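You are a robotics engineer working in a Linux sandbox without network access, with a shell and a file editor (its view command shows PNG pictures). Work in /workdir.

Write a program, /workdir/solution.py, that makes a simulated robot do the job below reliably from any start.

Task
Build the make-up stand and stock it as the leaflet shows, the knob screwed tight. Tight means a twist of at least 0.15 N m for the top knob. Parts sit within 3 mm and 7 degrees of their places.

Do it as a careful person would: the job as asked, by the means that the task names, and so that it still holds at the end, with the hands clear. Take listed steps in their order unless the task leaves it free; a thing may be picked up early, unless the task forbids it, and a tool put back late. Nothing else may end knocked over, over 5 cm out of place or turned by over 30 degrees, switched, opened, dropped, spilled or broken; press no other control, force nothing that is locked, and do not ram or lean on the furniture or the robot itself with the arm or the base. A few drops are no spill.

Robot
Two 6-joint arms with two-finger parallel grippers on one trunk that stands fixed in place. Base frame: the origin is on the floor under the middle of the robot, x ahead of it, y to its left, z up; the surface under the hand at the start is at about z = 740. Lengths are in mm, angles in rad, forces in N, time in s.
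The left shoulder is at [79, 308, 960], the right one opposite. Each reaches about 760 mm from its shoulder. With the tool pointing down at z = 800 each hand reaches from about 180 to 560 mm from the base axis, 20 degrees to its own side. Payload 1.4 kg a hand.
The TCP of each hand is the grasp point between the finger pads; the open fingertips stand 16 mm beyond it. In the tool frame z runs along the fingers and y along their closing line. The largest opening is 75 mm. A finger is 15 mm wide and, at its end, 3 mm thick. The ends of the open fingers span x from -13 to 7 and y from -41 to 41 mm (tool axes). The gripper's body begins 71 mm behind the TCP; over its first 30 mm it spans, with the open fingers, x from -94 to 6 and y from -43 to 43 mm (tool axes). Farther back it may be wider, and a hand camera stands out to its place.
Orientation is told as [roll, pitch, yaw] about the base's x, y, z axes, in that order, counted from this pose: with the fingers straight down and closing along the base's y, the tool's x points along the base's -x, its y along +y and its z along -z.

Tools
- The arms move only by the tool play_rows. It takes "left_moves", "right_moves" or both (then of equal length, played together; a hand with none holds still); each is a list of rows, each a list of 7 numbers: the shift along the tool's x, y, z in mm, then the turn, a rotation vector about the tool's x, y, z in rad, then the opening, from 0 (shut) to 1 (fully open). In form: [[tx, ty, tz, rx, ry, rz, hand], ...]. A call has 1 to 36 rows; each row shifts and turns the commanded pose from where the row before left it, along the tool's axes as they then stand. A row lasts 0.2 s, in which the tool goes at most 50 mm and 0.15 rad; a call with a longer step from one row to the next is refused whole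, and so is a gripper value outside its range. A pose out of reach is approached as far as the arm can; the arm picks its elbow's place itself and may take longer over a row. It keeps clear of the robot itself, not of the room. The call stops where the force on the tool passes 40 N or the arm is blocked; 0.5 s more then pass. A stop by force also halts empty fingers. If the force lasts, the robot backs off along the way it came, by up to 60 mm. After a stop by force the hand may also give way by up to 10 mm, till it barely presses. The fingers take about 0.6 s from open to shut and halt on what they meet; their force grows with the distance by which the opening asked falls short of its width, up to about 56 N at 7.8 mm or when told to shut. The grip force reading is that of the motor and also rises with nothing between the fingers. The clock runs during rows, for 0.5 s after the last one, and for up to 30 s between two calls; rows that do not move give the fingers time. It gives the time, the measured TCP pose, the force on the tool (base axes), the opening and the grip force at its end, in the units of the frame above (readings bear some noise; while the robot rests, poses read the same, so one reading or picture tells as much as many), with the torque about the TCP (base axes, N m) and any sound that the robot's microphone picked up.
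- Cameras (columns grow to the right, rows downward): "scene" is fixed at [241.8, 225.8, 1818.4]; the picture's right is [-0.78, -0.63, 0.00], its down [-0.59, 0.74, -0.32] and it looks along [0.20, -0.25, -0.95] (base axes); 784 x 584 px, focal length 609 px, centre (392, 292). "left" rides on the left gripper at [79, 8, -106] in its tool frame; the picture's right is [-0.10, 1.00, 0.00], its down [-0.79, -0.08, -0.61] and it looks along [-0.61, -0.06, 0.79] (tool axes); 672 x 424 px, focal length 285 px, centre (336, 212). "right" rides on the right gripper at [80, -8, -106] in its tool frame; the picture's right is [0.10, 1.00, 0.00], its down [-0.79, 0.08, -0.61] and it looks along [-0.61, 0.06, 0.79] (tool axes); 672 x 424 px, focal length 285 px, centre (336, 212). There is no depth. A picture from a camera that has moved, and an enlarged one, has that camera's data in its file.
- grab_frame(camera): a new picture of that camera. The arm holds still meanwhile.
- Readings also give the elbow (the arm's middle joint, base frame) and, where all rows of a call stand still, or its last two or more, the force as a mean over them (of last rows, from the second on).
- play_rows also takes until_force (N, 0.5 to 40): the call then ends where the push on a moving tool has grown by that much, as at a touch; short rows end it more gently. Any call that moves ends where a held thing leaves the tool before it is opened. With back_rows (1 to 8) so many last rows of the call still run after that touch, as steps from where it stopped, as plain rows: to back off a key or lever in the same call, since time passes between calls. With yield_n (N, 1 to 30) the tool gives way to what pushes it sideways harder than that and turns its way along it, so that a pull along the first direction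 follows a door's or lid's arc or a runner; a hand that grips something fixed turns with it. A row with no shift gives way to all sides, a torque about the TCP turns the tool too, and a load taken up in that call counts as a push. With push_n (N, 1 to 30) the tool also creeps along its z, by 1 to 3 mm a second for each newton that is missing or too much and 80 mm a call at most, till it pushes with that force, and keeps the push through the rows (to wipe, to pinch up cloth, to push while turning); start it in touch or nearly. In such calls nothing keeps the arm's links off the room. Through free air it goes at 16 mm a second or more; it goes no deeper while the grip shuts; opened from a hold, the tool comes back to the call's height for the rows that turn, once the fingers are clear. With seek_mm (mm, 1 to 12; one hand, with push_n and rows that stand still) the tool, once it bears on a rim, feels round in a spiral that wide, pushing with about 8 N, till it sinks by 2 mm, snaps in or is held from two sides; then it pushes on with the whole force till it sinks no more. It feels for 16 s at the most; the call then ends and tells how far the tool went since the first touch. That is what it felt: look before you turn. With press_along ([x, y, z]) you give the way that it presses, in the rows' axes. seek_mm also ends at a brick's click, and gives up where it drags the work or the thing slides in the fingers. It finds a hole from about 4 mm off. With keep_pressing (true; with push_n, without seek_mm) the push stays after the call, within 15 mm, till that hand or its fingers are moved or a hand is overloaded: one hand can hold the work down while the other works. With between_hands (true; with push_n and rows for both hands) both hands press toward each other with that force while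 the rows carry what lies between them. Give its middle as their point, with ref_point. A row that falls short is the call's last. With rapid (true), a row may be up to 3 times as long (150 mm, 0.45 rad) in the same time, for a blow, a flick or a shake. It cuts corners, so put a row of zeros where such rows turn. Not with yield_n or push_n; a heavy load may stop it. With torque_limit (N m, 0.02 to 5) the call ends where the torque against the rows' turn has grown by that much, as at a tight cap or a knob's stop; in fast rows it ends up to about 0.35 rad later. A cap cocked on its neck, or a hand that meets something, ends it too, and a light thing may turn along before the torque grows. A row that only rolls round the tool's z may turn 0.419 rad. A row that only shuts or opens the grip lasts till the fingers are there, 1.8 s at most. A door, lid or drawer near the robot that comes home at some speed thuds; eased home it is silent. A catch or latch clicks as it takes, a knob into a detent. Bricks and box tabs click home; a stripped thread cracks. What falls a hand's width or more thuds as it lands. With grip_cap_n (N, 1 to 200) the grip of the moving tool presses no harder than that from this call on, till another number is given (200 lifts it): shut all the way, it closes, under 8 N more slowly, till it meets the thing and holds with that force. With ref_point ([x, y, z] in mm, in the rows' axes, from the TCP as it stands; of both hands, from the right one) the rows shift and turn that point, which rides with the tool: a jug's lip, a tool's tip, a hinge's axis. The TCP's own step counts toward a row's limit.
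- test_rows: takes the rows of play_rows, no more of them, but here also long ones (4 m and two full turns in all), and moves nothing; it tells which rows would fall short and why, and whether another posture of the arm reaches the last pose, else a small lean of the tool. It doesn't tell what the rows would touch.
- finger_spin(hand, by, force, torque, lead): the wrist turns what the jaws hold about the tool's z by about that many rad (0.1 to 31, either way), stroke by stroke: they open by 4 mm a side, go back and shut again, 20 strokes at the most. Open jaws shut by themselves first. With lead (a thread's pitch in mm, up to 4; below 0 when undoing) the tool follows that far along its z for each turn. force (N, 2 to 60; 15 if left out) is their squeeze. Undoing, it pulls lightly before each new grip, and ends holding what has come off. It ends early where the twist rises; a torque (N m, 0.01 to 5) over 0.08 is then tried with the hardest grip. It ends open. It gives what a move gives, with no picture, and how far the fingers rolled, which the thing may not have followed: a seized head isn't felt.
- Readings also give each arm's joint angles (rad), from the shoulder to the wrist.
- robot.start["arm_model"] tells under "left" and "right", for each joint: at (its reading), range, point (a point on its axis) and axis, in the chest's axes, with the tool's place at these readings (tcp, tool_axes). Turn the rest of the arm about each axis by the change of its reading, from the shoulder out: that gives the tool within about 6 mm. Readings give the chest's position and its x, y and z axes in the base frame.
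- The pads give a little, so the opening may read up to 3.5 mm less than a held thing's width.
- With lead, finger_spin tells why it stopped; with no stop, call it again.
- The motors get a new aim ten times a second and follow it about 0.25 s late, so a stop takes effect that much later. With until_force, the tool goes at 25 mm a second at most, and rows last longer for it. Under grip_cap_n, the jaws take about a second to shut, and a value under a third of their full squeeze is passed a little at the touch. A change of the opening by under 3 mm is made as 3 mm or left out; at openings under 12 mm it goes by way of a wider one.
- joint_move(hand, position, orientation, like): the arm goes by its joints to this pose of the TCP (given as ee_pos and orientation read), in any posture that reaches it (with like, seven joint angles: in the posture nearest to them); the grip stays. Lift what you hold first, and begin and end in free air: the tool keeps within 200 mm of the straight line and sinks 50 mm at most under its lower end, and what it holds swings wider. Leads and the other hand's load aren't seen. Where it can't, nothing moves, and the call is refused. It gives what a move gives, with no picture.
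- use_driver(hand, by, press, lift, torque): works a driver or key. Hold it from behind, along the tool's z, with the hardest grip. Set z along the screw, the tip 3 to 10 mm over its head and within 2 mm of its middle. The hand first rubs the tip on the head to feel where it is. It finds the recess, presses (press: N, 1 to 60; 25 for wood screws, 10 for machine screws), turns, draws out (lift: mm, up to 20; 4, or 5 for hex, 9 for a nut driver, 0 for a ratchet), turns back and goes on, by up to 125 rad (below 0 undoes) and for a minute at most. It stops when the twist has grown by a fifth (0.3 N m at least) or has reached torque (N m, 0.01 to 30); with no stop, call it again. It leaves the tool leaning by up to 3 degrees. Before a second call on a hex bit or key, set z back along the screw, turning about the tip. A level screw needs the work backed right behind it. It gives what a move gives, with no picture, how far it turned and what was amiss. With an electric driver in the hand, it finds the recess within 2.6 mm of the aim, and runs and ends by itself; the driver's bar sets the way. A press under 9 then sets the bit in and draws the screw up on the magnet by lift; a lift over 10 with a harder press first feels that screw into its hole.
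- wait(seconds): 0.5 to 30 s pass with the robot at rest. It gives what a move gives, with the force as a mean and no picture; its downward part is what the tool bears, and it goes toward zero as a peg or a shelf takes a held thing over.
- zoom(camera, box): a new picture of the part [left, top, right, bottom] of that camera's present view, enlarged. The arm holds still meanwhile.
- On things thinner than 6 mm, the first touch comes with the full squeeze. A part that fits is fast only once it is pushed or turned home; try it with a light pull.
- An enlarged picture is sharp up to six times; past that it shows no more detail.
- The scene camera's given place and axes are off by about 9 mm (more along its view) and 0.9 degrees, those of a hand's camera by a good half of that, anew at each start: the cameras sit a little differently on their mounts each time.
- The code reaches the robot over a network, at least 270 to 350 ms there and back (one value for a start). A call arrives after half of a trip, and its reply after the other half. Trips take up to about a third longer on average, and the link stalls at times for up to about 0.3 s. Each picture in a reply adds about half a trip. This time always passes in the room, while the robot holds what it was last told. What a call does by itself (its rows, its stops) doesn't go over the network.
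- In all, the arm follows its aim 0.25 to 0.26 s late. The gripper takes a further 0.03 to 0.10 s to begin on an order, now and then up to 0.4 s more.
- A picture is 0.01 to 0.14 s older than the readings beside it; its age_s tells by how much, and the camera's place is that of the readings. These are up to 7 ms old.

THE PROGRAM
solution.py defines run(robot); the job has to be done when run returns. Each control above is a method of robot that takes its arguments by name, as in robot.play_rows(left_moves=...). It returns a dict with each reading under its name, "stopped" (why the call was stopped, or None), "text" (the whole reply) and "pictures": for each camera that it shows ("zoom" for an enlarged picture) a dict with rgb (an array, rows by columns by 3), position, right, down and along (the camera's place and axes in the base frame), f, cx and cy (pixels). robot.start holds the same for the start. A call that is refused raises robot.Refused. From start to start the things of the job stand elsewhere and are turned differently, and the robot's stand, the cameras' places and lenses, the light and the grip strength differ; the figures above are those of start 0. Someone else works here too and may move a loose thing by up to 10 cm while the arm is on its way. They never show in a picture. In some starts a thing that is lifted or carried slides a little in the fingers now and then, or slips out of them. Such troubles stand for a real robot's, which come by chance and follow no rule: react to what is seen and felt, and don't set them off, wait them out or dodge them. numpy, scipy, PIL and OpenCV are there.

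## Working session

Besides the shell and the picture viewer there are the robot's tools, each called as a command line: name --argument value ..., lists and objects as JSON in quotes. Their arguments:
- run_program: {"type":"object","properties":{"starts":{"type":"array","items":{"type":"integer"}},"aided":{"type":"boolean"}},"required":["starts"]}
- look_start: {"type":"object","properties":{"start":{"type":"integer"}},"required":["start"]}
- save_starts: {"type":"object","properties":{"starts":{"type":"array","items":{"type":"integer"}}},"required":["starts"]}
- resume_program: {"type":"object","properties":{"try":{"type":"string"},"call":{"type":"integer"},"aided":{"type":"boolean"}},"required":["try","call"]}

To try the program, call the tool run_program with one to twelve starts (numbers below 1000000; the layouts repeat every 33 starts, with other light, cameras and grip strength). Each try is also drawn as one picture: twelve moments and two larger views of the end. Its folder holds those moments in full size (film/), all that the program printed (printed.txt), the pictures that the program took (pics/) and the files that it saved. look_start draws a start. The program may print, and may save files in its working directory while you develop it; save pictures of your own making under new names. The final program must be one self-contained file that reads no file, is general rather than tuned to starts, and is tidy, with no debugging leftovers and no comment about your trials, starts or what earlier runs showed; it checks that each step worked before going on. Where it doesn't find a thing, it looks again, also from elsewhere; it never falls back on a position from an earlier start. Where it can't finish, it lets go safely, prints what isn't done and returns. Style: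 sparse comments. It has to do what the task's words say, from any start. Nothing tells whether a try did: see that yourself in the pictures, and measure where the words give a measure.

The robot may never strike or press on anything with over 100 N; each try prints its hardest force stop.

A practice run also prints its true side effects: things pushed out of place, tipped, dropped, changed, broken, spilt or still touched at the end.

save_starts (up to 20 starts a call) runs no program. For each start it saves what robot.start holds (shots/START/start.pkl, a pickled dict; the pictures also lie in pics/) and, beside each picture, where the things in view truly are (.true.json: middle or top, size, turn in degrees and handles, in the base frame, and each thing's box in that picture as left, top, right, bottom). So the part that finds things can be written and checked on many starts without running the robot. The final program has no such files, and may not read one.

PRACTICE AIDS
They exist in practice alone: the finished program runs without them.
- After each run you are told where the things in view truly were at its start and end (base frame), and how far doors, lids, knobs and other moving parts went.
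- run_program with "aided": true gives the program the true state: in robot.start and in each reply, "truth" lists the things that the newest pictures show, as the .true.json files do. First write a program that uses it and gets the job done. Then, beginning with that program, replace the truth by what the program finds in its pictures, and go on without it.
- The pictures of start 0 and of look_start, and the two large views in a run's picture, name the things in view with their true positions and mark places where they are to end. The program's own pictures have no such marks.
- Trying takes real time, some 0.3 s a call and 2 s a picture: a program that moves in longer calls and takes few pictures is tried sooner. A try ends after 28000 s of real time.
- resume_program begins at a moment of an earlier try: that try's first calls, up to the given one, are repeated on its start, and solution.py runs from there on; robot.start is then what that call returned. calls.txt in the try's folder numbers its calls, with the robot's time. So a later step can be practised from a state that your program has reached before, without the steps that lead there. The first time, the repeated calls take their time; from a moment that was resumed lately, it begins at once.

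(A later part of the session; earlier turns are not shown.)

```bash
cd /workdir; cat src/world.py
```

```text
from shapes import *

STATES = 240
RACKED = np.array([2, 0.4, 0.2, 0.02, 0.002, 0.01])
PLAY = np.array([0.12, 0.035, 0.035, 0.035, 0.035, 0.035]) * DEG
WOBBLE = np.array([0.7, 0.7, 0.7, 0.003, 0.003, 0.003])


class Filter:
    """A Kalman filter over the errors of the arms, the cameras and the things."""

    def __init__(self):
        self.P = np.zeros((STATES, STATES))
        self.members, self.used = [], 0

    def claim(self, member, sigma):
        member.filter, member.at = self, slice(self.used, self.used + len(sigma))
        self.members.append(member)
        self.used += len(sigma)
        self.fade(member.at, 0, sigma)

    def fade(self, at, keep, sigma):
        self.P[at] *= keep
        self.P[:, at] *= keep
        self.P[at, at] += np.diag((1 - keep ** 2) * np.square(sigma))

    def spread(self, J):
        return J @ self.P @ J.T

    def learn(self, J, pull, shrink):
        K = self.P @ J.T
        self.P -= K @ shrink @ K.T
        self.P = (self.P + self.P.T) / 2
        for member in self.members:
            member.correct((K @ pull)[member.at])


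class Frame:
    """An uncertain pose in a parent frame, or in the room."""

    def __init__(self, kalman, parent, T, sigma):
        self.parent, self.T = parent, T
        kalman.claim(self, sigma)

    def pose(self):
        return self.parent.pose() @ self.T if self.parent else self.T

    def rates(self):
        J = adjoint(inv(self.T)) @ self.parent.rates() if self.parent else np.zeros((6, STATES))
        J[:, self.at] += np.eye(6)
        return J

    def correct(self, x):
        self.T = nudge(self.T, x)

    def within(self, other):
        """The pose in another frame, and how it depends on the filter's state."""
        if other is None:
            return self.pose(), self.rates()
        T = inv(other.pose()) @ self.pose()
        return T, self.rates() - adjoint(inv(T)) @ other.rates()

    def attach(self, parent):
        F = np.eye(STATES)
        self.T, F[self.at] = self.within(parent)
        self.parent, self.filter.P = parent, self.filter.spread(F)

    def reset(self, parent, T, sigma):
        self.parent, self.T = parent, T
        self.filter.fade(self.at, 0, sigma)

    def loosen(self, sigma, axes=np.eye(4)):
        A = adjoint(axes)
        self.filter.P[self.at, self.at] += A * np.square(sigma) @ A.T

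    def constrain(self, other, T, sigma):
        """Takes it as known that this frame lies at T in the other."""
        now, J = self.within(other)
        W = np.linalg.inv(self.filter.spread(J) + np.diag(np.square(sigma)))
        self.filter.learn(J, W @ offset(now, T), W)

    def root(self):
        return self.parent.root() if isinstance(self.parent, Thing) else self

    def rides(self, other):
        return self is other or isinstance(self.parent, Frame) and self.parent.rides(other)


class Joints:
    """The end of an arm as it truly stands: the joint readings with their offsets, sag and play."""

    def __init__(self, kalman, hand, q):
        self.hand, self.q, self.x = hand, q, np.zeros(15)
        kalman.claim(self, np.r_[np.array([1.5, 2, 2, 2, 2, 2, 0.6, 0.6, 0.6]) * DEG, PLAY])

    def basis(self, q):
        frames = forward(self.hand, q)
        weight = (frames[4][:3, 3] + frames[6][:3, 3]) / 2
        levers = [(weight - T[:3, 3]) @ frames[0][:3, 0] / 400 for T in frames[1:4]]
        return np.hstack([np.eye(6), np.eye(6)[:, 1:4] * levers, np.eye(6)])

    def true(self, q=None):
        q = self.q if q is None else q
        return q + self.basis(q) @ self.x

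    def pose(self):
        return forward(self.hand, self.true())[-1]

    def rates(self):
        J = np.zeros((6, STATES))
        J[:, self.at] = offset(self.pose(), forward(self.hand, self.true() + 1e-5 * np.eye(6))[-1]).T / 1e-5 @ self.basis(self.q)
        return J

    def correct(self, x):
        self.x = self.x + x


class Hand:
    """What is known of one arm, its fingers and its camera."""

    def __init__(self, kalman, name, start):
        self.name, self.filter, self.read = name, kalman, read_pose(start, name)
        self.gap = start[name + "_finger_gap"]
        self.joints = Joints(kalman, name, solve(name, self.read)[0])
        flange = Frame(kalman, self.joints, pose(), [1.5] * 3 + [0.005] * 3)
        self.tool = Frame(kalman, flange, pose(), WOBBLE)
        view = View(start["pictures"][name])
        self.mount = inv(self.read) @ view.T
        self.eye = Frame(kalman, self.tool, inv(self.find_fingers(view)), [0.3] * 3 + [0.002] * 3)

    def find_fingers(self, view):
        shape, given = finger_outline(self.gap), inv(self.mount)
        shifts = np.mgrid[-12:13:4, -12:13:4, -18:19:3].reshape(3, -1).T
        start = search(view, shape, given @ pose(None, shifts), 4)[0][1]
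        found = fit(view, shape, start, given, np.diag([36, 36, 36, 6e-5, 6e-5, 6e-5]), reaches=(6, 5, 4, 3, 2, 2))
        return found.T if found.quality > 0.6 else given

    def moved_to(self, read):
        way = norm(offset(self.read, read) * (1, 1, 1, 150, 150, 150))
        if way > 0.25:
            self.read, self.joints.q = read, solve(self.name, read)[0]
            keep = np.exp(-way / 2)
            self.joints.x[9:] *= keep
            self.filter.fade(slice(self.joints.at.stop - 6, self.joints.at.stop), keep, PLAY)
            keep = np.exp(-way / 200)
            self.tool.T = nudge(pose(), keep * offset(pose(), self.tool.T))
            self.filter.fade(self.tool.at, keep, WOBBLE)

    def balls(self):
        pts, radii = link_balls(forward(self.name, self.joints.true()))
        grip = gripper_balls(self.gap)
        return np.vstack([pts, apply(self.tool.pose(), grip[:, :3])]), np.r_[radii, grip[:, 3]]


class Thing(Frame):
    def __init__(self, kalman, kind, parent, T, sigma):
        super().__init__(kalman, parent, T, sigma)
        self.kind, self.shape = kind, SHAPES[kind]
        self.seat, self.lost, self.missed = None, False, 0

    def middle(self):
        return apply(self.pose(), UP * self.shape.bounds[1] / 2)

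    def size(self):
        return np.hypot(self.shape.bounds[0], self.shape.bounds[1] / 2)


COUNTS = {"leaflet": 1, "large tier": 1, "rack": 1, "small tier": 1, "base": 1, "lipstick": 4, "varnish": 4, "jar": 4, "knob": 1}
TURNS = {"leaflet": np.arange(-24, 25, 4) * DEG, "rack": np.arange(0, 180, 9) * DEG}


class World:
    """Finds the things in pictures and keeps track of them."""

    def __init__(self, robot):
        self.robot, self.filter, self.things = robot, Filter(), []
        self.hands = {name: Hand(self.filter, name, robot.start) for name in SIDE}
        self.eyes = {name: hand.eye for name, hand in self.hands.items()}
        self.eyes["scene"] = Frame(self.filter, None, View(robot.start["pictures"]["scene"]).T, [6, 6, 10] + [0.012] * 3)
        self.lenses = {name: View(robot.start["pictures"][name]) for name in self.eyes}

    def all(self, kind):
        return [t for t in self.things if t.kind == kind]

    def one(self, kind):
        return self.all(kind)[0]

    def note(self, reply):
        for name, hand in self.hands.items():
            hand.moved_to(read_pose(reply, name))
            hand.gap = reply[name + "_finger_gap"]

    def picture(self, camera, around=None):
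        """Takes a picture; around gives points that an enlarged one has to hold."""
        lens = self.lenses[camera]
        if around is None:
            return self.view(camera, self.robot.grab_frame(camera=camera)["pictures"][camera])
        uv = np.clip(lens.project(apply(inv(self.eyes[camera].pose()), around)), 0, (lens.w, lens.h))
        full = np.array([lens.w, lens.h]) / 2
        half = full * np.clip((np.ptp(uv, axis=0) / 2 / full).max(), 0.17, 1)
        if half[0] > 0.9 * full[0]:
            return self.picture(camera)
        centre = np.clip((uv.min(0) + uv.max(0)) / 2, half, 2 * full - half)
        box = [int(v) for v in (*(centre - half), *(centre + half))]
        return self.view(camera, self.robot.zoom(camera=camera, box=box)["pictures"]["zoom"])

    def view(self, camera, pic):
        view = View(pic, self.lenses[camera].white)
        view.eye = self.eyes[camera]
        if view.f > 1.2 * self.lenses[camera].f:
            view.grey = self.lenses[camera].grey
        if camera in self.hands:
            hand = self.hands[camera]
            hand.moved_to(view.T @ inv(hand.mount))
            for hull in finger_hulls(hand.gap):
                view.cover(apply(inv(hand.eye.T), hull), 0.8)
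        for name, hand in self.hands.items():
            if name != camera:
                pts, radii = hand.balls()
                view.blot(apply(inv(view.eye.pose()), pts), radii + 8)
        return view

    def figure(self, thing):
        """The shape by which a thing is known, and the things that make it up."""
        if thing.kind != "rack":
            return thing.shape, [thing]
        return rack(self.racked()), [t for t in self.things if t.rides(thing)]

    def racked(self):
        """The slots of the rack that hold a panel."""
        return tuple(sorted(round(t.T[1, 3] / 38 + 1.5) for t in self.all("panel") if t.parent in self.all("rack")))

    def screens(self, view, T, size, skip):
        """What may hide a thing at T (camera axes)."""
        V, found = inv(view.eye.pose()), []
        for t in self.things:
            p, q = apply(V, t.middle()), T[:3, 3]
            along = np.clip(p @ q / (q @ q), 0, 1)
            if t not in skip and not t.lost and norm(p - along * q) < t.size() + 2 * size * along:
                found.append((t.shape, V @ t.pose(), 0.0 if t.shape.bounds[0] > 50 else 1.0))
        return found

    def measure(self, view, thing):
        """Refines a thing's pose from a picture: True if it is there, False if not, None if the picture can't tell."""
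        (shape, parts), (T, J) = self.figure(thing), thing.within(view.eye)
        middle = apply(T, UP * shape.bounds[1] / 2)
        if middle[2] < 30:
            return None
        screens = self.screens(view, T, thing.size(), parts)
        way, dot = middle @ T[:3, :3] / norm(middle), middle[2] / view.f
        floor = np.zeros((6, 6))
        floor[:3, :3] = np.eye(3) * (0.15 + 0.3 * dot) ** 2 + np.outer(way, way) * (0.003 * norm(middle)) ** 2
        floor[3:, 3:] = np.eye(3) * ((0.15 + 0.2 * dot) / thing.size()) ** 2
        A = adjoint(pose(None, UP * shape.bounds[1] / 2))
        S = self.filter.spread(J) + A @ floor @ A.T
        if not shape.rough and np.trace(S[:3, :3]) - way @ S[:3, :3] @ way > 250:
            return None
        found = register(view, shape, T, S, screens)
        self.trace(view, thing, shape, T, S, found, screens)
        E, real = shape.outline(inv(T)[:3, 3])
        share = found.count / max((~shape.hides(E[real, :3], inv(T)[:3, 3], -shape.soft)).sum(), 1)
        x = offset(T, found.T)
        if found.count < 15 or share < 0.25 and found.count < 60 and (found.count < 25 or found.quality < 0.8 or norm(x[:3]) > 2):
            return None
        if found.quality < 0.5 or surprise(x, S) > 30 or colour(view, shape, found.T, screens) < 0.3:
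            return False if share > 0.6 else None
        self.filter.learn(J, np.linalg.solve(S, x), np.linalg.solve(np.eye(6) + found.info @ S, found.info))
        return True

    def trace(self, *args):
        pass

    def look(self, view, things=None):
        """Measures things in a picture, the large ones first; gives those that were seen."""
        results = {}
        for t in sorted(things or self.things, key=lambda t: (COUNTS.get(t.kind) != 1, -t.shape.bounds[0])):
            if not t.lost and t.kind != "leaflet":
                results[t] = self.measure(view, t)
        for t in [t for t, there in results.items() if there is False]:
            if t.parent:
                results[t] = self.refind(view, t)
            elif any(results.values()):
                results[t] = self.relocate(view, t)
        for t, there in results.items():
            t.missed = 0 if there else t.missed + (there is False)
        return [t for t, there in results.items() if there]

    def refind(self, view, thing):
        """Looks more widely for a thing that is held or belongs to another."""
        there, known = self.measure(view, thing), self.filter.P
        for scale in (1, 3):
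            if there is False:
                self.filter.P = known.copy()
                if not isinstance(thing.parent, Thing):
                    thing.loosen(scale * np.array([3, 1, 3, 0.03, 0.12, 0.03]), inv(thing.T))
                elif thing.shape.rough and thing.seat:
                    thing.root().loosen((12 * scale, 12 * scale, 0, 0, 0, 0.3))
                elif thing.seat is None:
                    thing.loosen(scale * np.array([2, 2, 3, 0.07, 0.07, 0.03]))
                else:
                    break
                there = self.measure(view, thing)
                if not there:
                    self.filter.P, there = known, False
        return there

    def relocate(self, view, thing):
        here = thing.pose()[:2, 3]
        for _, _, T in self.candidates([(view, here - 130, here + 130)], thing.kind, thing):
            return self.settle(view, thing, T)
        return False

    def settle(self, view, thing, T):
        """Starts afresh with a thing that stands on the table and is seen at T (camera axes)."""
        thing.reset(view.eye, T, (4, 4, 4, 0.1, 0.1, 0.1))
        way = T[:3, 3] @ T[:3, :3] * 0.1
        self.filter.P[thing.at, thing.at][:3, :3] += np.outer(way, way)
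        thing.attach(None)
        self.ground(thing)
        thing.lost = False
        return self.measure(view, thing)

    def ground(self, thing):
        for _ in range(3):
            thing.constrain(None, pose(rz(heading(thing.T)), (*thing.T[:2, 3], TABLE)), (1e4, 1e4, 0.2, 0.002, 0.002, 1e2))

    def candidates(self, patches, kind, skip=None):
        """Where pictures, each of a rectangle of the table, show a thing of this kind that is not yet known; best first."""
        shape, parts = self.figure(skip) if skip else (rack((0, 1, 2, 3)) if kind == "rack" else SHAPES[kind], [])
        found = []
        taken = [(t.pose()[:2, 3], t.shape.bounds[0]) for t in self.things
                 if t is not skip and not t.lost and t.parent is None and t.kind not in ("leaflet", "rack")]
        for view, low, high in patches:
            camera, tried = view.eye.pose(), []
            for score, T in scan(view, shape.rough or shape, camera, low, high, TABLE, TURNS.get(kind, (0.0,))):
                if score < 0.2 or len(tried) > 3 + 2 * COUNTS[kind]:
                    break
                if all(norm(T[:2, 3] - p) > r for p, r in tried + taken):
                    tried.append((T[:2, 3], 14))
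                    T = inv(camera) @ T
                    screens = self.screens(view, T, shape.bounds[0], parts)
                    sigma = np.array([3, 3, 3, 0.015, 0.015, 0.33 if shape.period == QUARTER else 0.06])
                    f = register(view, shape, T, np.diag(sigma ** 2), screens)
                    quality, tint = f.quality * f.count / (f.count + 12), colour(view, shape, f.T, screens)
                    self.trace(view, kind, quality, tint, score, f.T)
                    if (quality > 0.44 and tint > 0.55) if COUNTS[kind] > 1 else (quality > 0.6 and tint > 0.45):
                        found.append((quality + score, view, f.T))
        best = []
        for score, view, T in sorted(found, key=lambda f: -f[0]):
            eye, place = view.eye.pose()[:3, 3], apply(view.eye.pose(), T[:3, 3])
            place = (eye + (place - eye) * (TABLE - eye[2]) / (place[2] - eye[2]))[:2]
            if all(norm(place - p) > r + 0.6 * min(shape.bounds[0], 40) for p, r in taken):
                best.append((score, view, T))
                taken.append((place, shape.bounds[0]))
        return best

    def lose(self, thing):
        thing.attach(None)
        thing.seat, thing.lost, thing.missed = None, True, 0

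    def missing(self):
        return [kind for kind, count in COUNTS.items() if sum(not t.lost for t in self.all(kind)) < count]

    def discover(self, patches, kinds=COUNTS):
        """Searches pictures for whatever is missing."""
        for kind in (k for k in self.missing() if k in kinds):
            for _, view, T in self.candidates(patches, kind):
                if kind not in self.missing():
                    break
                lost = [t for t in self.all(kind) if t.lost]
                thing = lost[0] if lost else Thing(self.filter, kind, None, T, np.zeros(6))
                if not lost:
                    self.things.append(thing)
                    if kind == "rack":
                        self.things += [Thing(self.filter, "panel", thing, slot, RACKED) for slot in RACK_SLOTS]
                self.settle(view, thing, T)

    def watch_table(self):
        """Checks with the fixed camera that the loose things are still where they were."""
        loose = [t for t in self.things if t.parent is None and not t.lost and t.kind != "leaflet"]
        self.look(self.picture("scene", np.vstack([t.middle() + CUBE * (t.size() + 30) for t in loose])), loose)

    def scan_table(self):
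        """Goes over the table with the fixed camera, strip by strip."""
        if "leaflet" in self.missing():
            self.discover([(self.picture("scene"), (540, -350), (850, 350))], ["leaflet"])
        patches = []
        for y in (-450, -150, 150, 450):
            view = self.picture("scene", (530, y, TABLE + 40) + CUBE * (290, 200, 40))
            self.look(view)
            patches.append((view, (230, y - 170), (830, y + 170)))
        for thing in self.things:
            if thing.missed > 1 and thing.parent is None:
                self.lose(thing)
        self.discover(patches)
```

```bash
cd /workdir; cat src/plan.py
```

```text
from world import *

# T is the tool's pose in the thing's frame; the fingers open by spare on each side, and by half of it to let go.
Grasp = namedtuple("Grasp", "T width spare merit")
Move = namedtuple("Move", "score thing seat hand grasp pick")

ROOMY = 40.0
BACK = 50.0
SHORT_BACK = 36.0
LIFT = 28.0
HOVER = 15.0
EASY = 24.0
TIPPED = pose(ry(3.5 * DEG), (-0.5, 0, 2))
FIRST_TURN = np.array([-12, -24, -36, -48]) * DEG


class Seat:
    """T is a thing's final pose in the parent, or on the table; it enters from mouth above that, maybe tipped."""

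    def __init__(self, parent, T, mouth, tipped=False):
        self.parent, self.T, self.mouth, self.tipped = parent, T, mouth, tipped


def leaning(at, width, spare, leans, yaw=0.0, merit=0.0, short=0.0):
    return [Grasp(backed(pose(tool_axes(yaw, lean * DEG), at), short), width, spare, merit - (lean / 25) ** 2) for lean in leans]


def round_grasps(z, width, spare, tip):
    """The last ones hold with the fingertips alone, to reach farthest."""
    return leaning(z * UP, width, spare, (0, 15, 25, 34, 42, 49)) + leaning(tip * UP, width, spare, (50, 54, 57), merit=-5, short=9)


def backed(T, way):
    return T @ pose(None, np.multiply.outer(way, -UP))


GRASPS = {
    "jar": round_grasps(33, 39, 7, 31),
    "varnish": round_grasps(57, 16.4, 8, 55),
    "lipstick": round_grasps(60, 20, 8, 56),
    "knob": round_grasps(28, 28, 7, 25),
    "small tier": leaning(23.5 * UP, 28, 6, (0, 15, 25, 35, 42, 48))
    + [g for a in (-30, 30) for g in leaning(23.5 * UP, 38, 5, (40, 48), a * DEG, -12)],
    "large tier": [g for a in (-21 * DEG, 21 * DEG) for side in (-1, 1)
                   for g in leaning(rz(a) @ (86, 0, 23), 4, 6, (0, 15, 25, 33, 40), a + side * QUARTER)],
    "panel": [g for x in (-14, 0, 14) for g in leaning((x, 0, 63), 5, 7, (0, 15, 28, 40, 50), merit=-abs(x) / 20)]
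    + leaning(66 * UP, 69, 3, (15, 25, 33, 40, 47), QUARTER),
    "base": leaning(111 * UP, 12, 6, (10, 22, 32, 42)),
}


def seats(world, kind):
    def four(parent, radius, first, mouth):
        return [Seat(world.one(parent), pose(rz(first + k * QUARTER)) @ pose(None, (radius, 0, 4)), mouth, kind == "panel")
                for k in range(4)]

    if kind in ("large tier", "small tier", "knob"):
        z = {"large tier": 14, "small tier": 94, "knob": 120}[kind]
        return [Seat(world.one("base"), pose(None, z * UP), 132 - z)]
    return four(*{"panel": ("large tier", 48.5, 0, 16.5), "jar": ("large tier", 56, QUARTER / 2, 5),
                  "varnish": ("small tier", 53, 0, 13.5), "lipstick": ("small tier", 53, QUARTER / 2, 13.5)}[kind])


def seat_pose(seat):
    return seat.parent.pose() @ seat.T if seat.parent else seat.T


def turns(shape):
    """The turns after which a shape is the same."""
    return pose(rz(np.arange(0, 2 * np.pi - 0.01, shape.period or 12 * DEG)))


def between(q0, q1, step=0.03):
    return np.linspace(q0, q1, int(np.abs(q1 - q0).max() / step) + 2)


def glide(A, B, count):
    """Poses on the level from A to B."""
    t = np.linspace(0, 1, count)
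    return pose(rz(t * wrap(heading(B) - heading(A))) @ A[:3, :3], A[:3, 3] + np.outer(t, B[:3, 3] - A[:3, 3]))


def travel(T):
    """The way between successive poses, with a turn counted by the sweep of the hand."""
    x = offset(T[:-1], T[1:])
    return np.maximum(norm(x[:, :3]), 320 * norm(x[:, 3:]))


HAND_BALLS = np.array([(0, 0, -10, 35), (-25, 0, -80, 62), (-70, 0, -82, 48), (10, 0, -135, 52), (87, 0, -115, 27)], float)
# Ways out of a place: straight up by so much, then to a point (outward, sideways, up).
DETOURS = [[(0, (-pull, 0, h)) for h in (20, 50, 100, 150, 200) for pull in (0, 0.35 * h + 10, h + 50)] + [(100, (-70, 0, 130))],
           [(rise, (out, side, rise + h)) for rise in (0, 30, 60, 90, 110) for out in (20, -40, -120) for side in (-80, 0, 80)
            for h in (10, 70)]]
TRUNK = Shape()
TRUNK.box((20, 0, 838), (145, 425, 52))
TRUNK.tube(60, 800, 1900, at=(-40, 0))
for side in SIDE:
    TRUNK.tube(72, 880, 1000, at=shoulder(side)[:2])


def trunk_room(pts, radii):
    return (np.minimum(TRUNK.distance(pts.reshape(-1, 3)).reshape(pts.shape[:-1]), 700 - np.abs(pts[..., 1])) - radii).min(-1)


def reach(name, stations):
    """Scores rows of poses by how easily the arm takes all of them."""
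    q, margin = solve(name, stations)
    margin, twist = margin.min(0), (q[0, ..., 4] - QUARTER) ** 2 + 0.6 * q[0, ..., 5] ** 2
    free = trunk_room(apply(stations[[0, -2]], HAND_BALLS[:, :3]), HAND_BALLS[:, 3]).min(0) > 4
    return q, np.where(free & (margin > 0.025), 20 - 0.3 / np.maximum(margin, 0.025) - twist, -np.inf)


def worth_of(score):
    return score + np.where(score > EASY, 100, 50)


def pairings(worth, seat_count):
    """Each way to give the things seats, as keys of worth."""
    things = list({thing: 0 for thing, _ in worth})
    return [[pair for pair in zip(things, order) if pair in worth]
            for order in permutations(range(max(seat_count, len(things))), len(things))]


class Planner:
    """Chooses grasps and ways that are in reach and touch nothing."""

    def __init__(self, world):
        self.world, self.ground, self.failed = world, None, []

    def gaps(self, pts, radii, skip):
        """Clearance of balls, given for several postures, from the table and the things."""
        gaps = pts[..., 2] - TABLE - radii
        centres = pts.mean(1)
        span = norm(pts - centres[:, None]).max() + radii.max() + ROOMY
        for t in self.world.things:
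            if t not in skip and not t.lost:
                rows = np.flatnonzero(norm(centres - t.middle()) < t.size() + span)
                i, k = np.nonzero(((pts[rows] - t.middle()) ** 2).sum(-1) < (t.size() + radii + ROOMY) ** 2)
                if len(i):
                    i = rows[i]
                    gaps[i, k] = np.minimum(gaps[i, k], t.shape.distance(apply(inv(t.pose()), pts[i, k])) - radii[k])
        return np.minimum(gaps.min(1), ROOMY)

    def hand_room(self, T, gap, skip, load=None):
        grip = gripper_balls(gap) if load is None else np.vstack([gripper_balls(gap), np.c_[load, np.zeros(len(load))]])
        return self.gaps(apply(T, grip[:, :3]), grip[:, 3] + np.clip(-grip[:, 2] / 25 - 0.6, 0, 2), skip)

    def room(self, name, q, gap, skip=(), load=None):
        """Clearance of the arm, and of the points that it carries, at each posture."""
        frames = forward(name, q)
        pts, radii = link_balls(frames)
        return np.min([self.hand_room(frames[-1], gap, skip, load), self.gaps(pts[:, 9:], radii[9:] + 4, skip),
                       trunk_room(pts[:, 9:], radii[9:]), trunk_room(apply(frames[-1], HAND_BALLS[:, :3]), HAND_BALLS[:, 3])], 0)

    def rate(self, name, T, lifts, gap, width, skip):
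        """Scores grasp poses by the reach and the clearance on the way back along the fingers and straight up.

        Without a hand's name only the gripper's clearance counts."""
        stations = np.array([backed(T, b) for b in (0, 14, 30, BACK)] + [raised(T, h) for h in lifts])
        q, score = reach(name, stations) if name else (None, np.zeros(len(T)))
        clear = np.where(score > -np.inf, ROOMY, 0.0)
        for k, S in enumerate(stations):
            ok, opening = clear > 1.5, gap if k < 4 else width
            if ok.any():
                room = self.room(name, q[k, ok], opening, skip) if name and k == 0 else self.hand_room(S[ok], opening, skip)
                clear[ok] = np.minimum(clear[ok], room)
        return np.where(clear > 1.5, score - 14 / np.maximum(clear, 1.5), -np.inf)

    def picks(self, thing, name, grasp):
        T = thing.pose() @ turns(thing.shape) @ grasp.T
        return T, self.rate(name, T, (LIFT,), grasp.width + 2 * grasp.spare, grasp.width, [thing])

    def places(self, thing, name, grasp, seat, skip=()):
        T = seat_pose(seat) @ turns(thing.shape) @ grasp.T
        lifts = np.r_[np.arange(12, seat.mouth + 6, 25), seat.mouth + HOVER]
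        score = self.rate(name, T, lifts, grasp.width + grasp.spare, grasp.width, [thing, *skip])
        if seat.tipped:
            entry = seat_pose(seat) @ TIPPED @ turns(thing.shape) @ grasp.T
            score = np.minimum(score, self.rate(name, entry, lifts, grasp.width, grasp.width, [thing, *skip]))
        if thing.kind == "knob" and seat.parent:
            score = np.min([np.roll(score, k) for k in range(len(FIRST_TURN) + 1)], 0)
        return T, score

    def opening(self, T, thing, grasp):
        """How far the fingers can open to let go at T."""
        stations = backed(T, np.array([0, 14, 30.0]))
        gaps = [min(round(grasp.width + k * grasp.spare), 75) for k in (1, 1.5, 2, 3)]
        return max(gaps, key=lambda gap: min((gap - grasp.width) / 2, self.hand_room(stations, gap, [thing]).min() + 1.5))

    def sweep(self, knob, name, grasp):
        """The headings, in clockwise order, through which a hand can turn the knob on its stud."""
        place = knob.pose()[:3, 3]
        out = place - shoulder(name)
        angles = np.arctan2(out[1], out[0]) + np.arange(100, -101, -5) * DEG
        T = pose(rz(angles), place) @ grasp.T
        q, margin = solve(name, np.array([T, backed(T, SHORT_BACK)]))
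        ok = np.r_[False, (margin.min(0) > 0.1) & (self.room(name, q[0], grasp.width + 24, [knob]) > 7), False]
        return max((angles[a:b] for a, b in np.flatnonzero(np.diff(ok)).reshape(-1, 2)), key=len, default=angles[:0])

    def options(self, things):
        """For each hand and grasp, the things that it can take, with the best score and pose."""
        found = {}
        for thing in things:
            for name in SIDE:
                for k, grasp in enumerate(GRASPS[thing.kind]):
                    T, score = self.picks(thing, name, grasp)
                    merit = grasp.merit - 5 * sum(m.thing is thing and m.hand == name and m.grasp is grasp for m in self.failed)
                    if score.max() > -np.inf:
                        found.setdefault((name, k), []).append((thing, score.max() + merit, T[score.argmax()]))
        return found

    def moves(self, options, free):
        """The best pairing of things with seats, as far as it can be done now."""
        best = {}
        for (name, k), takes in options.items():
            grasp = GRASPS[takes[0][0].kind][k]
            for n, seat in enumerate(free):
                ease = self.places(takes[0][0], name, grasp, seat)[1].max()
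                for thing, score, T in takes:
                    if score + ease > best.get((thing, n), (-np.inf,))[0]:
                        best[thing, n] = Move(score + ease, thing, seat, name, grasp, T)
        return max(([best[pair] for pair in way] for way in pairings(best, len(free))),
                   key=lambda moves: sum(worth_of(m.score) for m in moves))

    def mark_ground(self):
        """The table is known to reach at least as far as things stand on it."""
        feet = [apply(t.pose(), t.shape.skin)[:, :2] for t in self.world.things if t.kind != "leaflet"]
        self.ground = cv2.convexHull(np.float32(np.vstack(feet)))

    def spots(self, inset, step):
        grid = np.mgrid[260:700:step, -520:521:step, TABLE:TABLE + 1].reshape(3, -1).T
        return grid[[cv2.pointPolygonTest(self.ground, (x, y), True) > inset for x, y, _ in grid]]

    def openness(self, pts, skip):
        """How far points on the table are from the things, on the level."""
        room = [t.shape.distance(apply(inv(t.pose()), pts + 9 * UP)) if t.kind in ("leaflet", "rack", "panel")
                else norm((pts - t.middle())[:, :2]) - t.shape.bounds[0] for t in self.world.things if t not in skip and not t.lost]
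        return np.min(room, 0)

    def stand_move(self, options, free, least):
        """A shift and turn of the stand after which most of the things can be put in."""
        base = self.world.one("base")
        W, parts = base.pose(), [t for t in self.world.things if t.rides(base)]
        loose, radius = [t for t in self.world.things if t not in parts], max(t.shape.bounds[0] for t in parts)
        here = W[:3, 3]
        need = min(self.openness(here[None], parts)[0] - 1, radius + 14)
        spots = [here] + [p for p in self.spots(45, 25) if 20 < norm(p - here) < 190 and abs(p[1]) < 130
                          and self.openness(np.linspace(here, p, 8), parts).min() > need
                          and self.openness(p[None], parts)[0] > 100]
        goals = np.array([pose(rz(heading(W) + a * DEG), p) for p in spots for a in range(-90, 91, 15)])
        worth = {}
        for (name, k), takes in options.items():
            for n, seat in enumerate(free):
                T, score = self.places(takes[0][0], None, GRASPS[takes[0][0].kind][k], seat, loose)
                ok = score > -np.inf
                if ok.any():
                    T = (goals @ inv(W))[:, None] @ T[ok][::1 + ok.sum() // 8]
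                    ease = reach(name, np.array([T, raised(T, seat.mouth + HOVER + 12)]))[1].max(1) + score.max()
                    for thing, take, _ in takes:
                        worth[thing, n] = np.maximum(worth.get((thing, n), 0), worth_of(ease + take))
        value = np.max([sum((worth[pair] for pair in way), np.zeros(len(goals))) for way in pairings(worth, len(free))], 0)
        shift, turn = norm(goals[:, :3, 3] - here), np.abs(wrap(heading(goals) - heading(W)))
        value -= shift / 80 + turn + norm(goals[:, :2, 3] - (400, 0)) / 25
        handles = [(name, grasp, T, score + grasp.merit) for name in SIDE for grasp in GRASPS["base"]
                   for T, score in zip(*self.picks(base, name, grasp)) if score > -np.inf]
        tries = 0
        for g in np.argsort(-value):
            if value[g] < 30 or tries > 8:
                return None
            steps = glide(W, goals[g], 6) @ inv(W)
            rated = [(score + reach(name, raised(steps @ T, 15)[::-1, None])[1][0], name, grasp, T) for name, grasp, T, score in handles]
            score, name, grasp, T = max(rated, key=lambda r: r[0], default=(-np.inf,) * 4)
            if score > 20 and self.room(name, solve(name, steps @ T)[0], 24, parts).min() > 10:
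                tries += 1
                base.T = goals[g]
                helps = self.moves(options, free)
                base.T = W
                if any(m.score > least for m in helps):
                    return Move(score, base, Seat(None, goals[g], 0), name, grasp, T)

    def stops(self, thing):
        """Free places where a thing can stand for a while."""
        if thing.kind == "panel":
            rack = self.world.one("rack")
            return [Seat(rack, slot, 14) for k, slot in enumerate(RACK_SLOTS) if k not in self.world.racked()]
        spots = self.spots(thing.shape.bounds[0], 30)
        clear = self.openness(spots, [thing]) - thing.shape.bounds[0]
        found = []
        for name in SIDE:
            far = norm((spots - shoulder(name))[:, :2])
            ranks = np.argsort(np.abs(far - 440) + np.abs(spots[:, 1]) / 2 - 2 * np.minimum(clear, 60))
            found += [Seat(None, pose(rz(heading(thing.pose())), spots[k]), 0) for k in ranks[clear[ranks] > 18][:8]]
        return found

    def relay(self, options, rating, least):
        """Puts a thing down where the rating of its options is higher than least."""
        best = None
        for thing in {t: 0 for takes in options.values() for t, _, _ in takes}:
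            mine = {key: [take for take in takes if take[0] is thing] for key, takes in options.items()}
            home = thing.parent, thing.T
            for stop in self.stops(thing):
                for there in self.moves({key: takes for key, takes in mine.items() if takes}, [stop]):
                    thing.parent, thing.T = stop.parent, stop.T
                    onward = rating(self.options([thing]))
                    thing.parent, thing.T = home
                    if onward > least:
                        best, least = there, onward + 1
            if best:
                return best

    def next_move(self, things, free):
        """The move to make next: into a seat if that is easy, else one that makes it so."""
        def seating(options):
            return max((m.score for m in self.moves(options, free)), default=-np.inf)

        def by_faces(options):
            return max((takes[0][1] for (_, k), takes in options.items() if GRASPS["panel"][k].width < 60), default=-np.inf)

        options = self.options(things)
        moves = self.moves(options, free)
        easy = [m for m in moves if m.score > EASY]
        if easy:
            return min(easy, key=lambda m: m.score)
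        best = max(moves, key=lambda m: m.score, default=None)
        least = best.score + 4 if best else -np.inf
        move = self.world.one("small tier").seat is None and self.stand_move(options, free, least)
        if things[0].kind == "panel":
            return move or best or self.relay(options, by_faces, by_faces(options) + 1)
        return move or self.relay(options, seating, least) or best

    def cost(self, name, q, gap, skip, load, floor):
        clear = self.room(name, q, gap, skip, load)
        if clear.min() < floor:
            return np.inf
        T = forward(name, q)[-1]
        lowest = apply(T, np.vstack([16 * UP, load]))[..., 2].min(1)
        risk = (np.maximum(ROOMY - clear, 0) / (np.maximum(clear, 0) + 4)) ** 2 + np.clip((TABLE + 90 - lowest) / 20, 0, 1.5)
        return travel(T) @ (1 + risk[1:])

    def route(self, name, q0, q1, gap, skip, load):
        """Postures from q0 to q1: straight to a high point, by the joints to another, and straight down; or None."""
        for corners in DETOURS:
            way = self.route_over(name, q0, q1, gap, skip, load, corners)
            if way is not None:
                return way

    def route_over(self, name, q0, q1, gap, skip, load, corners):
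        ends = self.room(name, np.array([q0, q1]), gap, skip, load)
        legs = []
        for q, room in zip((q0, q1), ends):
            T = forward(name, q)[-1]
            legs.append([(0.0, q[None])])
            for rise, shift in corners:
                bends = [np.zeros(3), rise * UP, rz(-SIDE[name] * q[0]) @ shift]
                line = np.vstack([bends[0]] + [np.linspace(a, b, int(np.ceil(norm(b - a) / 12)) + 1)[1:] for a, b in zip(bends, bends[1:])])
                leg, margin = solve(name, pose(None, line) @ T)
                if margin[1:].min() > min(0.02, margin[0]):
                    legs[-1].append((self.cost(name, leg, gap, skip, load, min(4.0, room - 1)), leg))
        pairs = [(c0 + c1, travel(forward(name, between(a[-1], b[-1], 0.2))[-1]).sum(), a, b)
                 for c0, a in legs[0] for c1, b in legs[1] if c0 + c1 < np.inf]
        best, way = np.inf, None
        for both, length, a, b in sorted(pairs, key=lambda p: p[0] + p[1]):
            if both + length >= best:
                break
            total = both + self.cost(name, between(a[-1], b[-1], 0.04), gap, skip, load, min(6.0, ends.min() - 1))
            if total < best:
                best, way = total, np.vstack([a[:-1], between(a[-1], b[-1]), b[-2::-1][:len(b) - 1]])
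        return way
```

```bash
cd /workdir; cat src/arm.py; sed -n 1,250p src/job.py
```

```text
from contextlib import suppress

from plan import *

WRIST_FRICTION = 0.7 * DEG


class Trouble(Exception):
    pass


class Arm:
    """Moves one arm by rows; poses given to it are where the fingers are truly to be."""

    def __init__(self, world, name):
        self.world, self.robot, self.name, self.hand = world, world.robot, name, world.hands[name]
        self.told, self.synced, self.grasp = self.hand.read, False, None
        self.gap, self.lead, self.push, self.twist = 75.0, np.zeros(6), 0.0, 0.0

    def pose(self):
        return self.hand.tool.pose()

    def reading(self, T):
        """What the joints read when the fingers truly stand at T."""
        joints = self.hand.joints
        q = solve(self.name, T @ inv(self.hand.tool.within(joints)[0]))[0]
        return 2 * q - joints.true(q)

    def command(self, T):
        q = np.clip(self.reading(T) + self.lead, LOW + 0.005, HIGH - 0.005)
        q[2] = max(q[2], CRANK + 0.06)
        return forward(self.name, q)[-1]

    def lag(self):
        return solve(self.name, self.told)[0] - self.hand.joints.q

    def trim(self, share=1.0):
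        """Makes up from now on for what the joints lag behind their command."""
        if self.push > 13:
            raise Trouble("something is in the way")
        self.lead = self.lead + share * (np.clip(self.lag(), -0.07, 0.07) - self.lead)

    def sync(self):
        """After a stop the commanded pose is known only roughly; this sets it anew."""
        if not self.synced or self.gap and np.abs(self.lag()).max() > 2.2 * DEG:
            T = self.command(self.pose())
            yaw, pitch, roll = Rot.from_matrix(T[:3, :3] @ DOWN).as_euler("ZYX")
            like = np.insert(self.hand.joints.q, 2, 0).tolist()
            try:
                self.world.note(self.robot.joint_move(hand=self.name, position=T[:3, 3].tolist(), orientation=[roll, pitch, yaw], like=like))
                self.told, self.synced = T, True
            except self.robot.Refused:
                pass

    def play(self, steps):
        for k in range(0, len(steps), 36):
            rows = np.c_[steps[k:k + 36], np.full(len(steps[k:k + 36]), self.gap / 75)]
            try:
                reply = self.robot.play_rows(**{self.name + "_moves": rows.tolist()})
            except self.robot.Refused as refusal:
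                raise Trouble(str(refusal))
            self.world.note(reply)
            self.push, self.twist = reply[self.name + "_ft_force"][2], reply[self.name + "_ft_torque"][2]
            for row in rows:
                self.told = nudge(self.told, row[:6])
            halted = reply["stopped"] or "would meet" in reply["text"] and "the robot is in its own way"
            if halted or "out of reach" in reply["text"]:
                self.told, self.synced = self.hand.read, False
            if halted:
                raise Trouble(halted)

    def slide(self, *targets, pace=10.0, still=0):
        """Goes straight from target to target, by at most pace mm a row."""
        poses = [self.told]
        for T in targets:
            A, B = poses[-1], self.command(T)
            n = int(travel(np.array([A, B]))[0] / pace) + 1
            poses += list(nudge(A, np.outer(np.arange(1, n + 1) / n, offset(A, B))))
        poses = np.array(poses + poses[-1:] * still)
        self.play(offset(poses[:-1], poses[1:]))

    def withdraw(self, T, pace):
        """Goes back the way it came; the wrist sticks most, so it gets a head start."""
        self.lead[3] = WRIST_FRICTION * np.clip((self.reading(T)[3] - self.hand.joints.q[3]) / (2 * DEG), -1, 1)
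        self.slide(self.pose(), T, pace=pace)

    def follow(self, way, clear):
        """Goes through postures, slowly where there is little room and toward the end."""
        steps = travel(forward(self.name, way)[-1]) + 1e-6
        left = np.cumsum(steps[::-1])[::-1]
        ticks = np.r_[0, np.cumsum(steps / np.clip(np.minimum(clear[1:] + 6, 14 + left / 3), 10, 42))]
        at = np.linspace(0, ticks[-1], int(ticks[-1]) + 2)[1:]
        self.slide(*forward(self.name, np.array([np.interp(at, ticks, q) for q in way.T]).T)[-1], pace=47, still=1)

    def grip(self, gap):
        self.gap = float(np.clip(gap, 0, 75))
        self.play(np.zeros((1, 6)))
from arm import *

ORDER = ["large tier", "panel", "jar", "small tier", "knob", "varnish", "lipstick"]
TOLERANCE = {"jar": 1.5, "varnish": 1.4, "lipstick": 1.0, "knob": 1.1, "panel": 1.3}
NUDGED = np.array([0.6, 0.6, 0, 0, 0, 0.006])
SLIP = np.array([0.8, 0.2, 0.8, 0.008, 0.03, 0.008])
KNOB_GAP = 52


class Fitting:
    """Brings a held thing down into a seat, and watches both with the hand's camera."""

    def __init__(self, job, arm, thing, seat, goal):
        self.job, self.world, self.arm, self.thing, self.seat, self.goal = job, job.world, arm, thing, seat, goal
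        turn = inv(seat.T) @ goal
        self.bias, self.outward = (inv(turn) @ TIPPED @ turn, np.sign(turn[0, 0])) if seat.tipped else (pose(), 0)

    def target(self):
        return self.seat.parent.pose() @ self.goal if self.seat.parent else self.goal

    def aim(self, height, x=0.0, y=0.0, turn=0.0):
        return self.target() @ pose(rz(turn), (x, y, height)) @ self.bias @ inv(self.thing.T)

    def miss(self):
        return offset(self.target(), self.thing.pose() @ inv(self.bias))

    def height(self):
        return self.miss()[2]

    def off_line(self):
        """Sideways miss, tilt and, where it matters, the turn, in mm."""
        x, shape = self.miss(), self.thing.shape
        return max(norm(x[:2]), abs(x[5]) * 35 if shape.period else 0, norm(x[3:5]) * 25)

    def look(self, whole=False):
        thing, parent = self.thing, self.seat.parent
        if not self.job.holds(self.arm):
            raise Trouble("it slipped out")
        around = np.vstack([apply(thing.pose(), thing.shape.skin * 1.15), apply(self.target(), CUBE * (40, 40, 12))])
        view = self.world.picture(self.arm.name, None if whole else around)
        near = [t for t in self.world.things if parent and t.rides(parent.root()) and t.shape.bounds[0] > 60]
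        seen = self.world.look(view, None if whole else [thing] + near)
        self.job.say("look", thing in seen, any(t in seen for t in near), self.miss()[:3], np.degrees(self.miss()[3:]))
        return any(t in seen for t in near)

    def look_again(self):
        """After a touch both may have moved a little."""
        self.thing.loosen(SLIP, inv(self.thing.T))
        if self.seat.parent:
            self.seat.parent.root().loosen(NUDGED)
        self.look()

    def line_up(self, top):
        """The joints stick, so each correction is made by coming down anew."""
        for k, more in enumerate((0, 0, 0, 0.1, 0.2, 0.4, 0.7, 1.2)):
            tolerance = more + (TOLERANCE.get(self.thing.kind, 0.8) if self.seat.parent else 4)
            self.arm.trim(1.0 if k < 2 else 0.55)
            self.arm.slide(self.aim(top + 14), self.aim(top + 5), pace=5, still=2)
            if self.off_line() < tolerance + 0.7 or k == 1:
                self.look()
                if self.off_line() < tolerance and self.height() > top + 1:
                    return

    def sink(self, height, lag, free):
        """Goes down till the thing is below a height; False if it is held up."""
        for extra in (3, 6.5):
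            self.arm.slide(self.aim(height - lag - extra), pace=3, still=1)
            self.look_again()
            if self.height() < height:
                return True
            if self.arm.push > free + 4:
                break
        return False

    def stir(self, height):
        """Feels about for the opening in widening circles."""
        a = np.linspace(0, 5 * np.pi, 26)
        turn = 3 * DEG * np.sin(1.7 * a) * bool(self.thing.shape.period)
        self.arm.slide(*(self.aim(height, r * np.cos(b), r * np.sin(b), t) for r, b, t in zip(1.5 + a / 5, a, turn)),
                       self.aim(height), pace=14)

    def tap(self, top, past, lag):
        """Feels for a panel's slot. Its outer corner is lowest, so the height tells which end is held up."""
        shift = np.zeros(2)
        for across in (0, 1, -1, 0):
            height, before = min(self.height(), top) - lag, shift.copy()
            shift[0] += self.outward * (-2.5 if self.height() > top - 2.5 else 3.5) if self.outward else -self.miss()[0] / 2
            shift[1] += across * (1 - abs(self.outward) / 2) - 0.8 * self.miss()[1]
            self.arm.slide(self.aim(height + 2.5, *before), self.aim(height + 2.5, *shift), self.aim(height - 4.5, *shift), pace=2.5, still=1)
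            self.job.say("feel", shift, self.miss()[:3])
            if self.height() < past + 1:
                return

    def enter(self, top):
        for attempt in range(5):
            self.line_up(top)
            lag, free, past = np.clip(self.height() - top - 5, -3, 3), self.arm.push, max(top - 5 - 3.5 * abs(self.outward), 2)
            if self.sink(past, lag, free):
                return
            self.job.say("blocked")
            if attempt or self.thing.shape.period:
                if self.thing.kind == "panel":
                    self.tap(top, past, lag)
                else:
                    self.stir(top - 4 - lag)
                self.look_again()
                if self.height() < past + 2.5 and self.sink(past, lag, free):
                    return
            self.arm.slide(self.aim(top + 14), self.aim(top + 7), pace=5, still=1)
        raise Trouble("it does not go in")

    def thread(self):
        """Sets the knob on its stud and turns it till the thread has it."""
        for attempt in range(4):
            self.line_up(self.seat.mouth)
            low = 6 - np.clip(self.height() - self.seat.mouth - 5, -3, 3)
            self.arm.slide(self.aim(low + 1), pace=3, still=1)
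            if attempt:
                self.stir(low + 1)
            self.arm.slide(*(self.aim(low, turn=a) for a in FIRST_TURN), pace=14, still=1)
            self.look_again()
            if self.height() < 9.7:
                return
            self.job.say("blocked")
            self.arm.slide(*(self.aim(low + 3, turn=a) for a in FIRST_TURN[::-1]), self.aim(low + 3), pace=14)
            self.arm.slide(self.aim(self.seat.mouth + 14), self.aim(self.seat.mouth + 7), pace=5, still=1)
        raise Trouble("it does not go on")

    def lower(self):
        """A tier held by its rim jams when it tips toward the hand, so it is tipped slightly away."""
        free, step, jams = self.arm.push, 10, 0
        reach = inv(self.thing.T)[:3, 3] * (1, 1, 0)
        self.bias = pose(expm(np.cross(reach, UP) / 86 * 0.8 * DEG * (norm(reach) > 60)))
        while self.height() > 13:
            height = max(self.height() - step, 7)
            self.arm.slide(self.aim(height), pace=3)
            step = 16
            if self.height() > 50 or self.arm.push > free + 3:
                self.look_again()
            if self.height() > min(height + 6, height + step - 2) or self.arm.push > free + 6:
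                step, jams = 8, jams + 1
                self.job.say("jam")
                if jams > 5:
                    raise Trouble("it sticks")
                for _ in range(2):
                    self.arm.slide(self.aim(self.height() + 3), pace=3, still=1)
                    self.look_again()
        self.bias = pose()
        for height in (-1.5, -4):
            if self.height() > 1 and self.arm.push < free + 5:
                self.arm.slide(self.aim(height), pace=3, still=1)
        if self.height() > 3:
            self.look_again()
        if self.height() > 6:
            raise Trouble("it does not go down")


class Screwing:
    """Turns the knob in strokes. It is tight when it drags the whole stand round, which takes about 0.3 N m."""

    def __init__(self, job):
        self.job, self.world = job, job.world
        self.knob, self.tier, self.base = (job.world.one(kind) for kind in ("knob", "small tier", "base"))
        choices = [(job.plan.sweep(self.knob, name, grasp), name, grasp) for name in SIDE for grasp in GRASPS["knob"]]
        self.angles, name, self.grasp = max(choices, key=lambda c: min(len(c[0]), 37) + 4 * c[2].merit - 99 * (len(c[0]) < 8))
        if len(self.angles) < 8:
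            raise Trouble("no hand can turn the knob")
        self.arm, self.pace = job.arms[name], 42 + 6 * max(self.grasp.merit, -3)

    def height(self):
        return self.knob.within(self.base)[0][2, 3] - 120

    def aim(self, angle, down=0.0):
        return pose(rz(angle), apply(self.base.pose(), (120 + self.height() - down) * UP)) @ self.grasp.T

    def look(self, turn):
        """Gives the angle by which the stand has gone round clockwise."""
        before = heading(self.base.pose())
        self.base.loosen((1.5, 1.5, 0, 0, 0, turn))
        self.knob.loosen((0.1, 0.1, 0.6, 0, 0, 0))
        self.world.look(self.world.picture(self.arm.name, apply(self.tier.pose(), CUBE * (70, 70, 30) + 30 * UP)), [self.tier, self.knob])
        self.job.say("knob h %.2f" % self.height(), self.base.pose()[:2, 3], "%.1f" % np.degrees(heading(self.base.pose())), "twist", self.arm.twist)
        return wrap(before - heading(self.base.pose()), QUARTER)

    def stroke(self):
        """Near the end it goes in short parts. True if the stand came along."""
        arm, angles, dragged = self.arm, self.angles, 0.0
        arm.trim(0.4)
        arm.slide(self.aim(angles[0]), still=1)
        arm.grip(0)
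        if not 24 < arm.hand.gap < 32:
            raise Trouble("the grip on the knob is amiss")
        if self.height() > 2.6:
            arm.slide(*(self.aim(a, 1) for a in angles[::2]), pace=self.pace)
            return False
        for part in np.array_split(angles, len(angles) // 5):
            arm.slide(*(self.aim(a, 1.5) for a in part), pace=self.pace)
            if arm.twist > 0.17 or dragged > 4 * DEG:
                dragged += self.look(0.2)
            if dragged > 14 * DEG or arm.twist > 0.65 and self.height() < 1.6:
                return True
        return False

    def run(self):
        arm, job, heights = self.arm, self.job, []
        job.go(arm, backed(self.aim(self.angles[0]), SHORT_BACK), KNOB_GAP)
        self.world.look(self.world.picture(arm.name))
        arm.trim()
        arm.slide(self.aim(self.angles[0]), pace=8, still=2)
        self.look(0.01)
        while len(heights) < 16 or self.height() < heights[-16] - 0.8:
            job.mark()
            heights.append(self.height())
            if self.knob.missed > 1:
                self.world.lose(self.knob)
                raise Trouble("the knob is gone")
            tight = self.stroke()
            arm.grip(KNOB_GAP)
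            if not tight:
                arm.slide(*(self.aim(a) for a in self.angles[::-2]), pace=self.pace + 5, still=2)
                tight = abs(self.look(0.25)) > 20 * DEG
            if tight:
                arm.withdraw(backed(arm.pose(), SHORT_BACK), 9)
                arm.synced = False
                self.look(0.05)
                if self.height() < 3:
                    return
                break
        raise Trouble("the knob does not go down")


class Job:
    def __init__(self, robot):
        self.world = World(robot)
        self.plan = Planner(self.world)
        self.arms = {name: Arm(self.world, name) for name in SIDE}
        self.rests = {name: self.resting_places(name) for name in SIDE}
        self.busy, self.seats, self.tight = set(SIDE), {}, False

    def say(self, *words):
        pass

    def mark(self):
        pass

    def resting_places(self, name):
        """Poses beside the table, first those that hide least of it from the fixed camera."""
        eye, s = self.world.eyes["scene"].pose()[:3, 3], SIDE[name]
        rays = np.mgrid[300:760:50, -500:501:50, 770:771].reshape(3, -1).T - eye
        rays /= norm(rays)[:, None]
```

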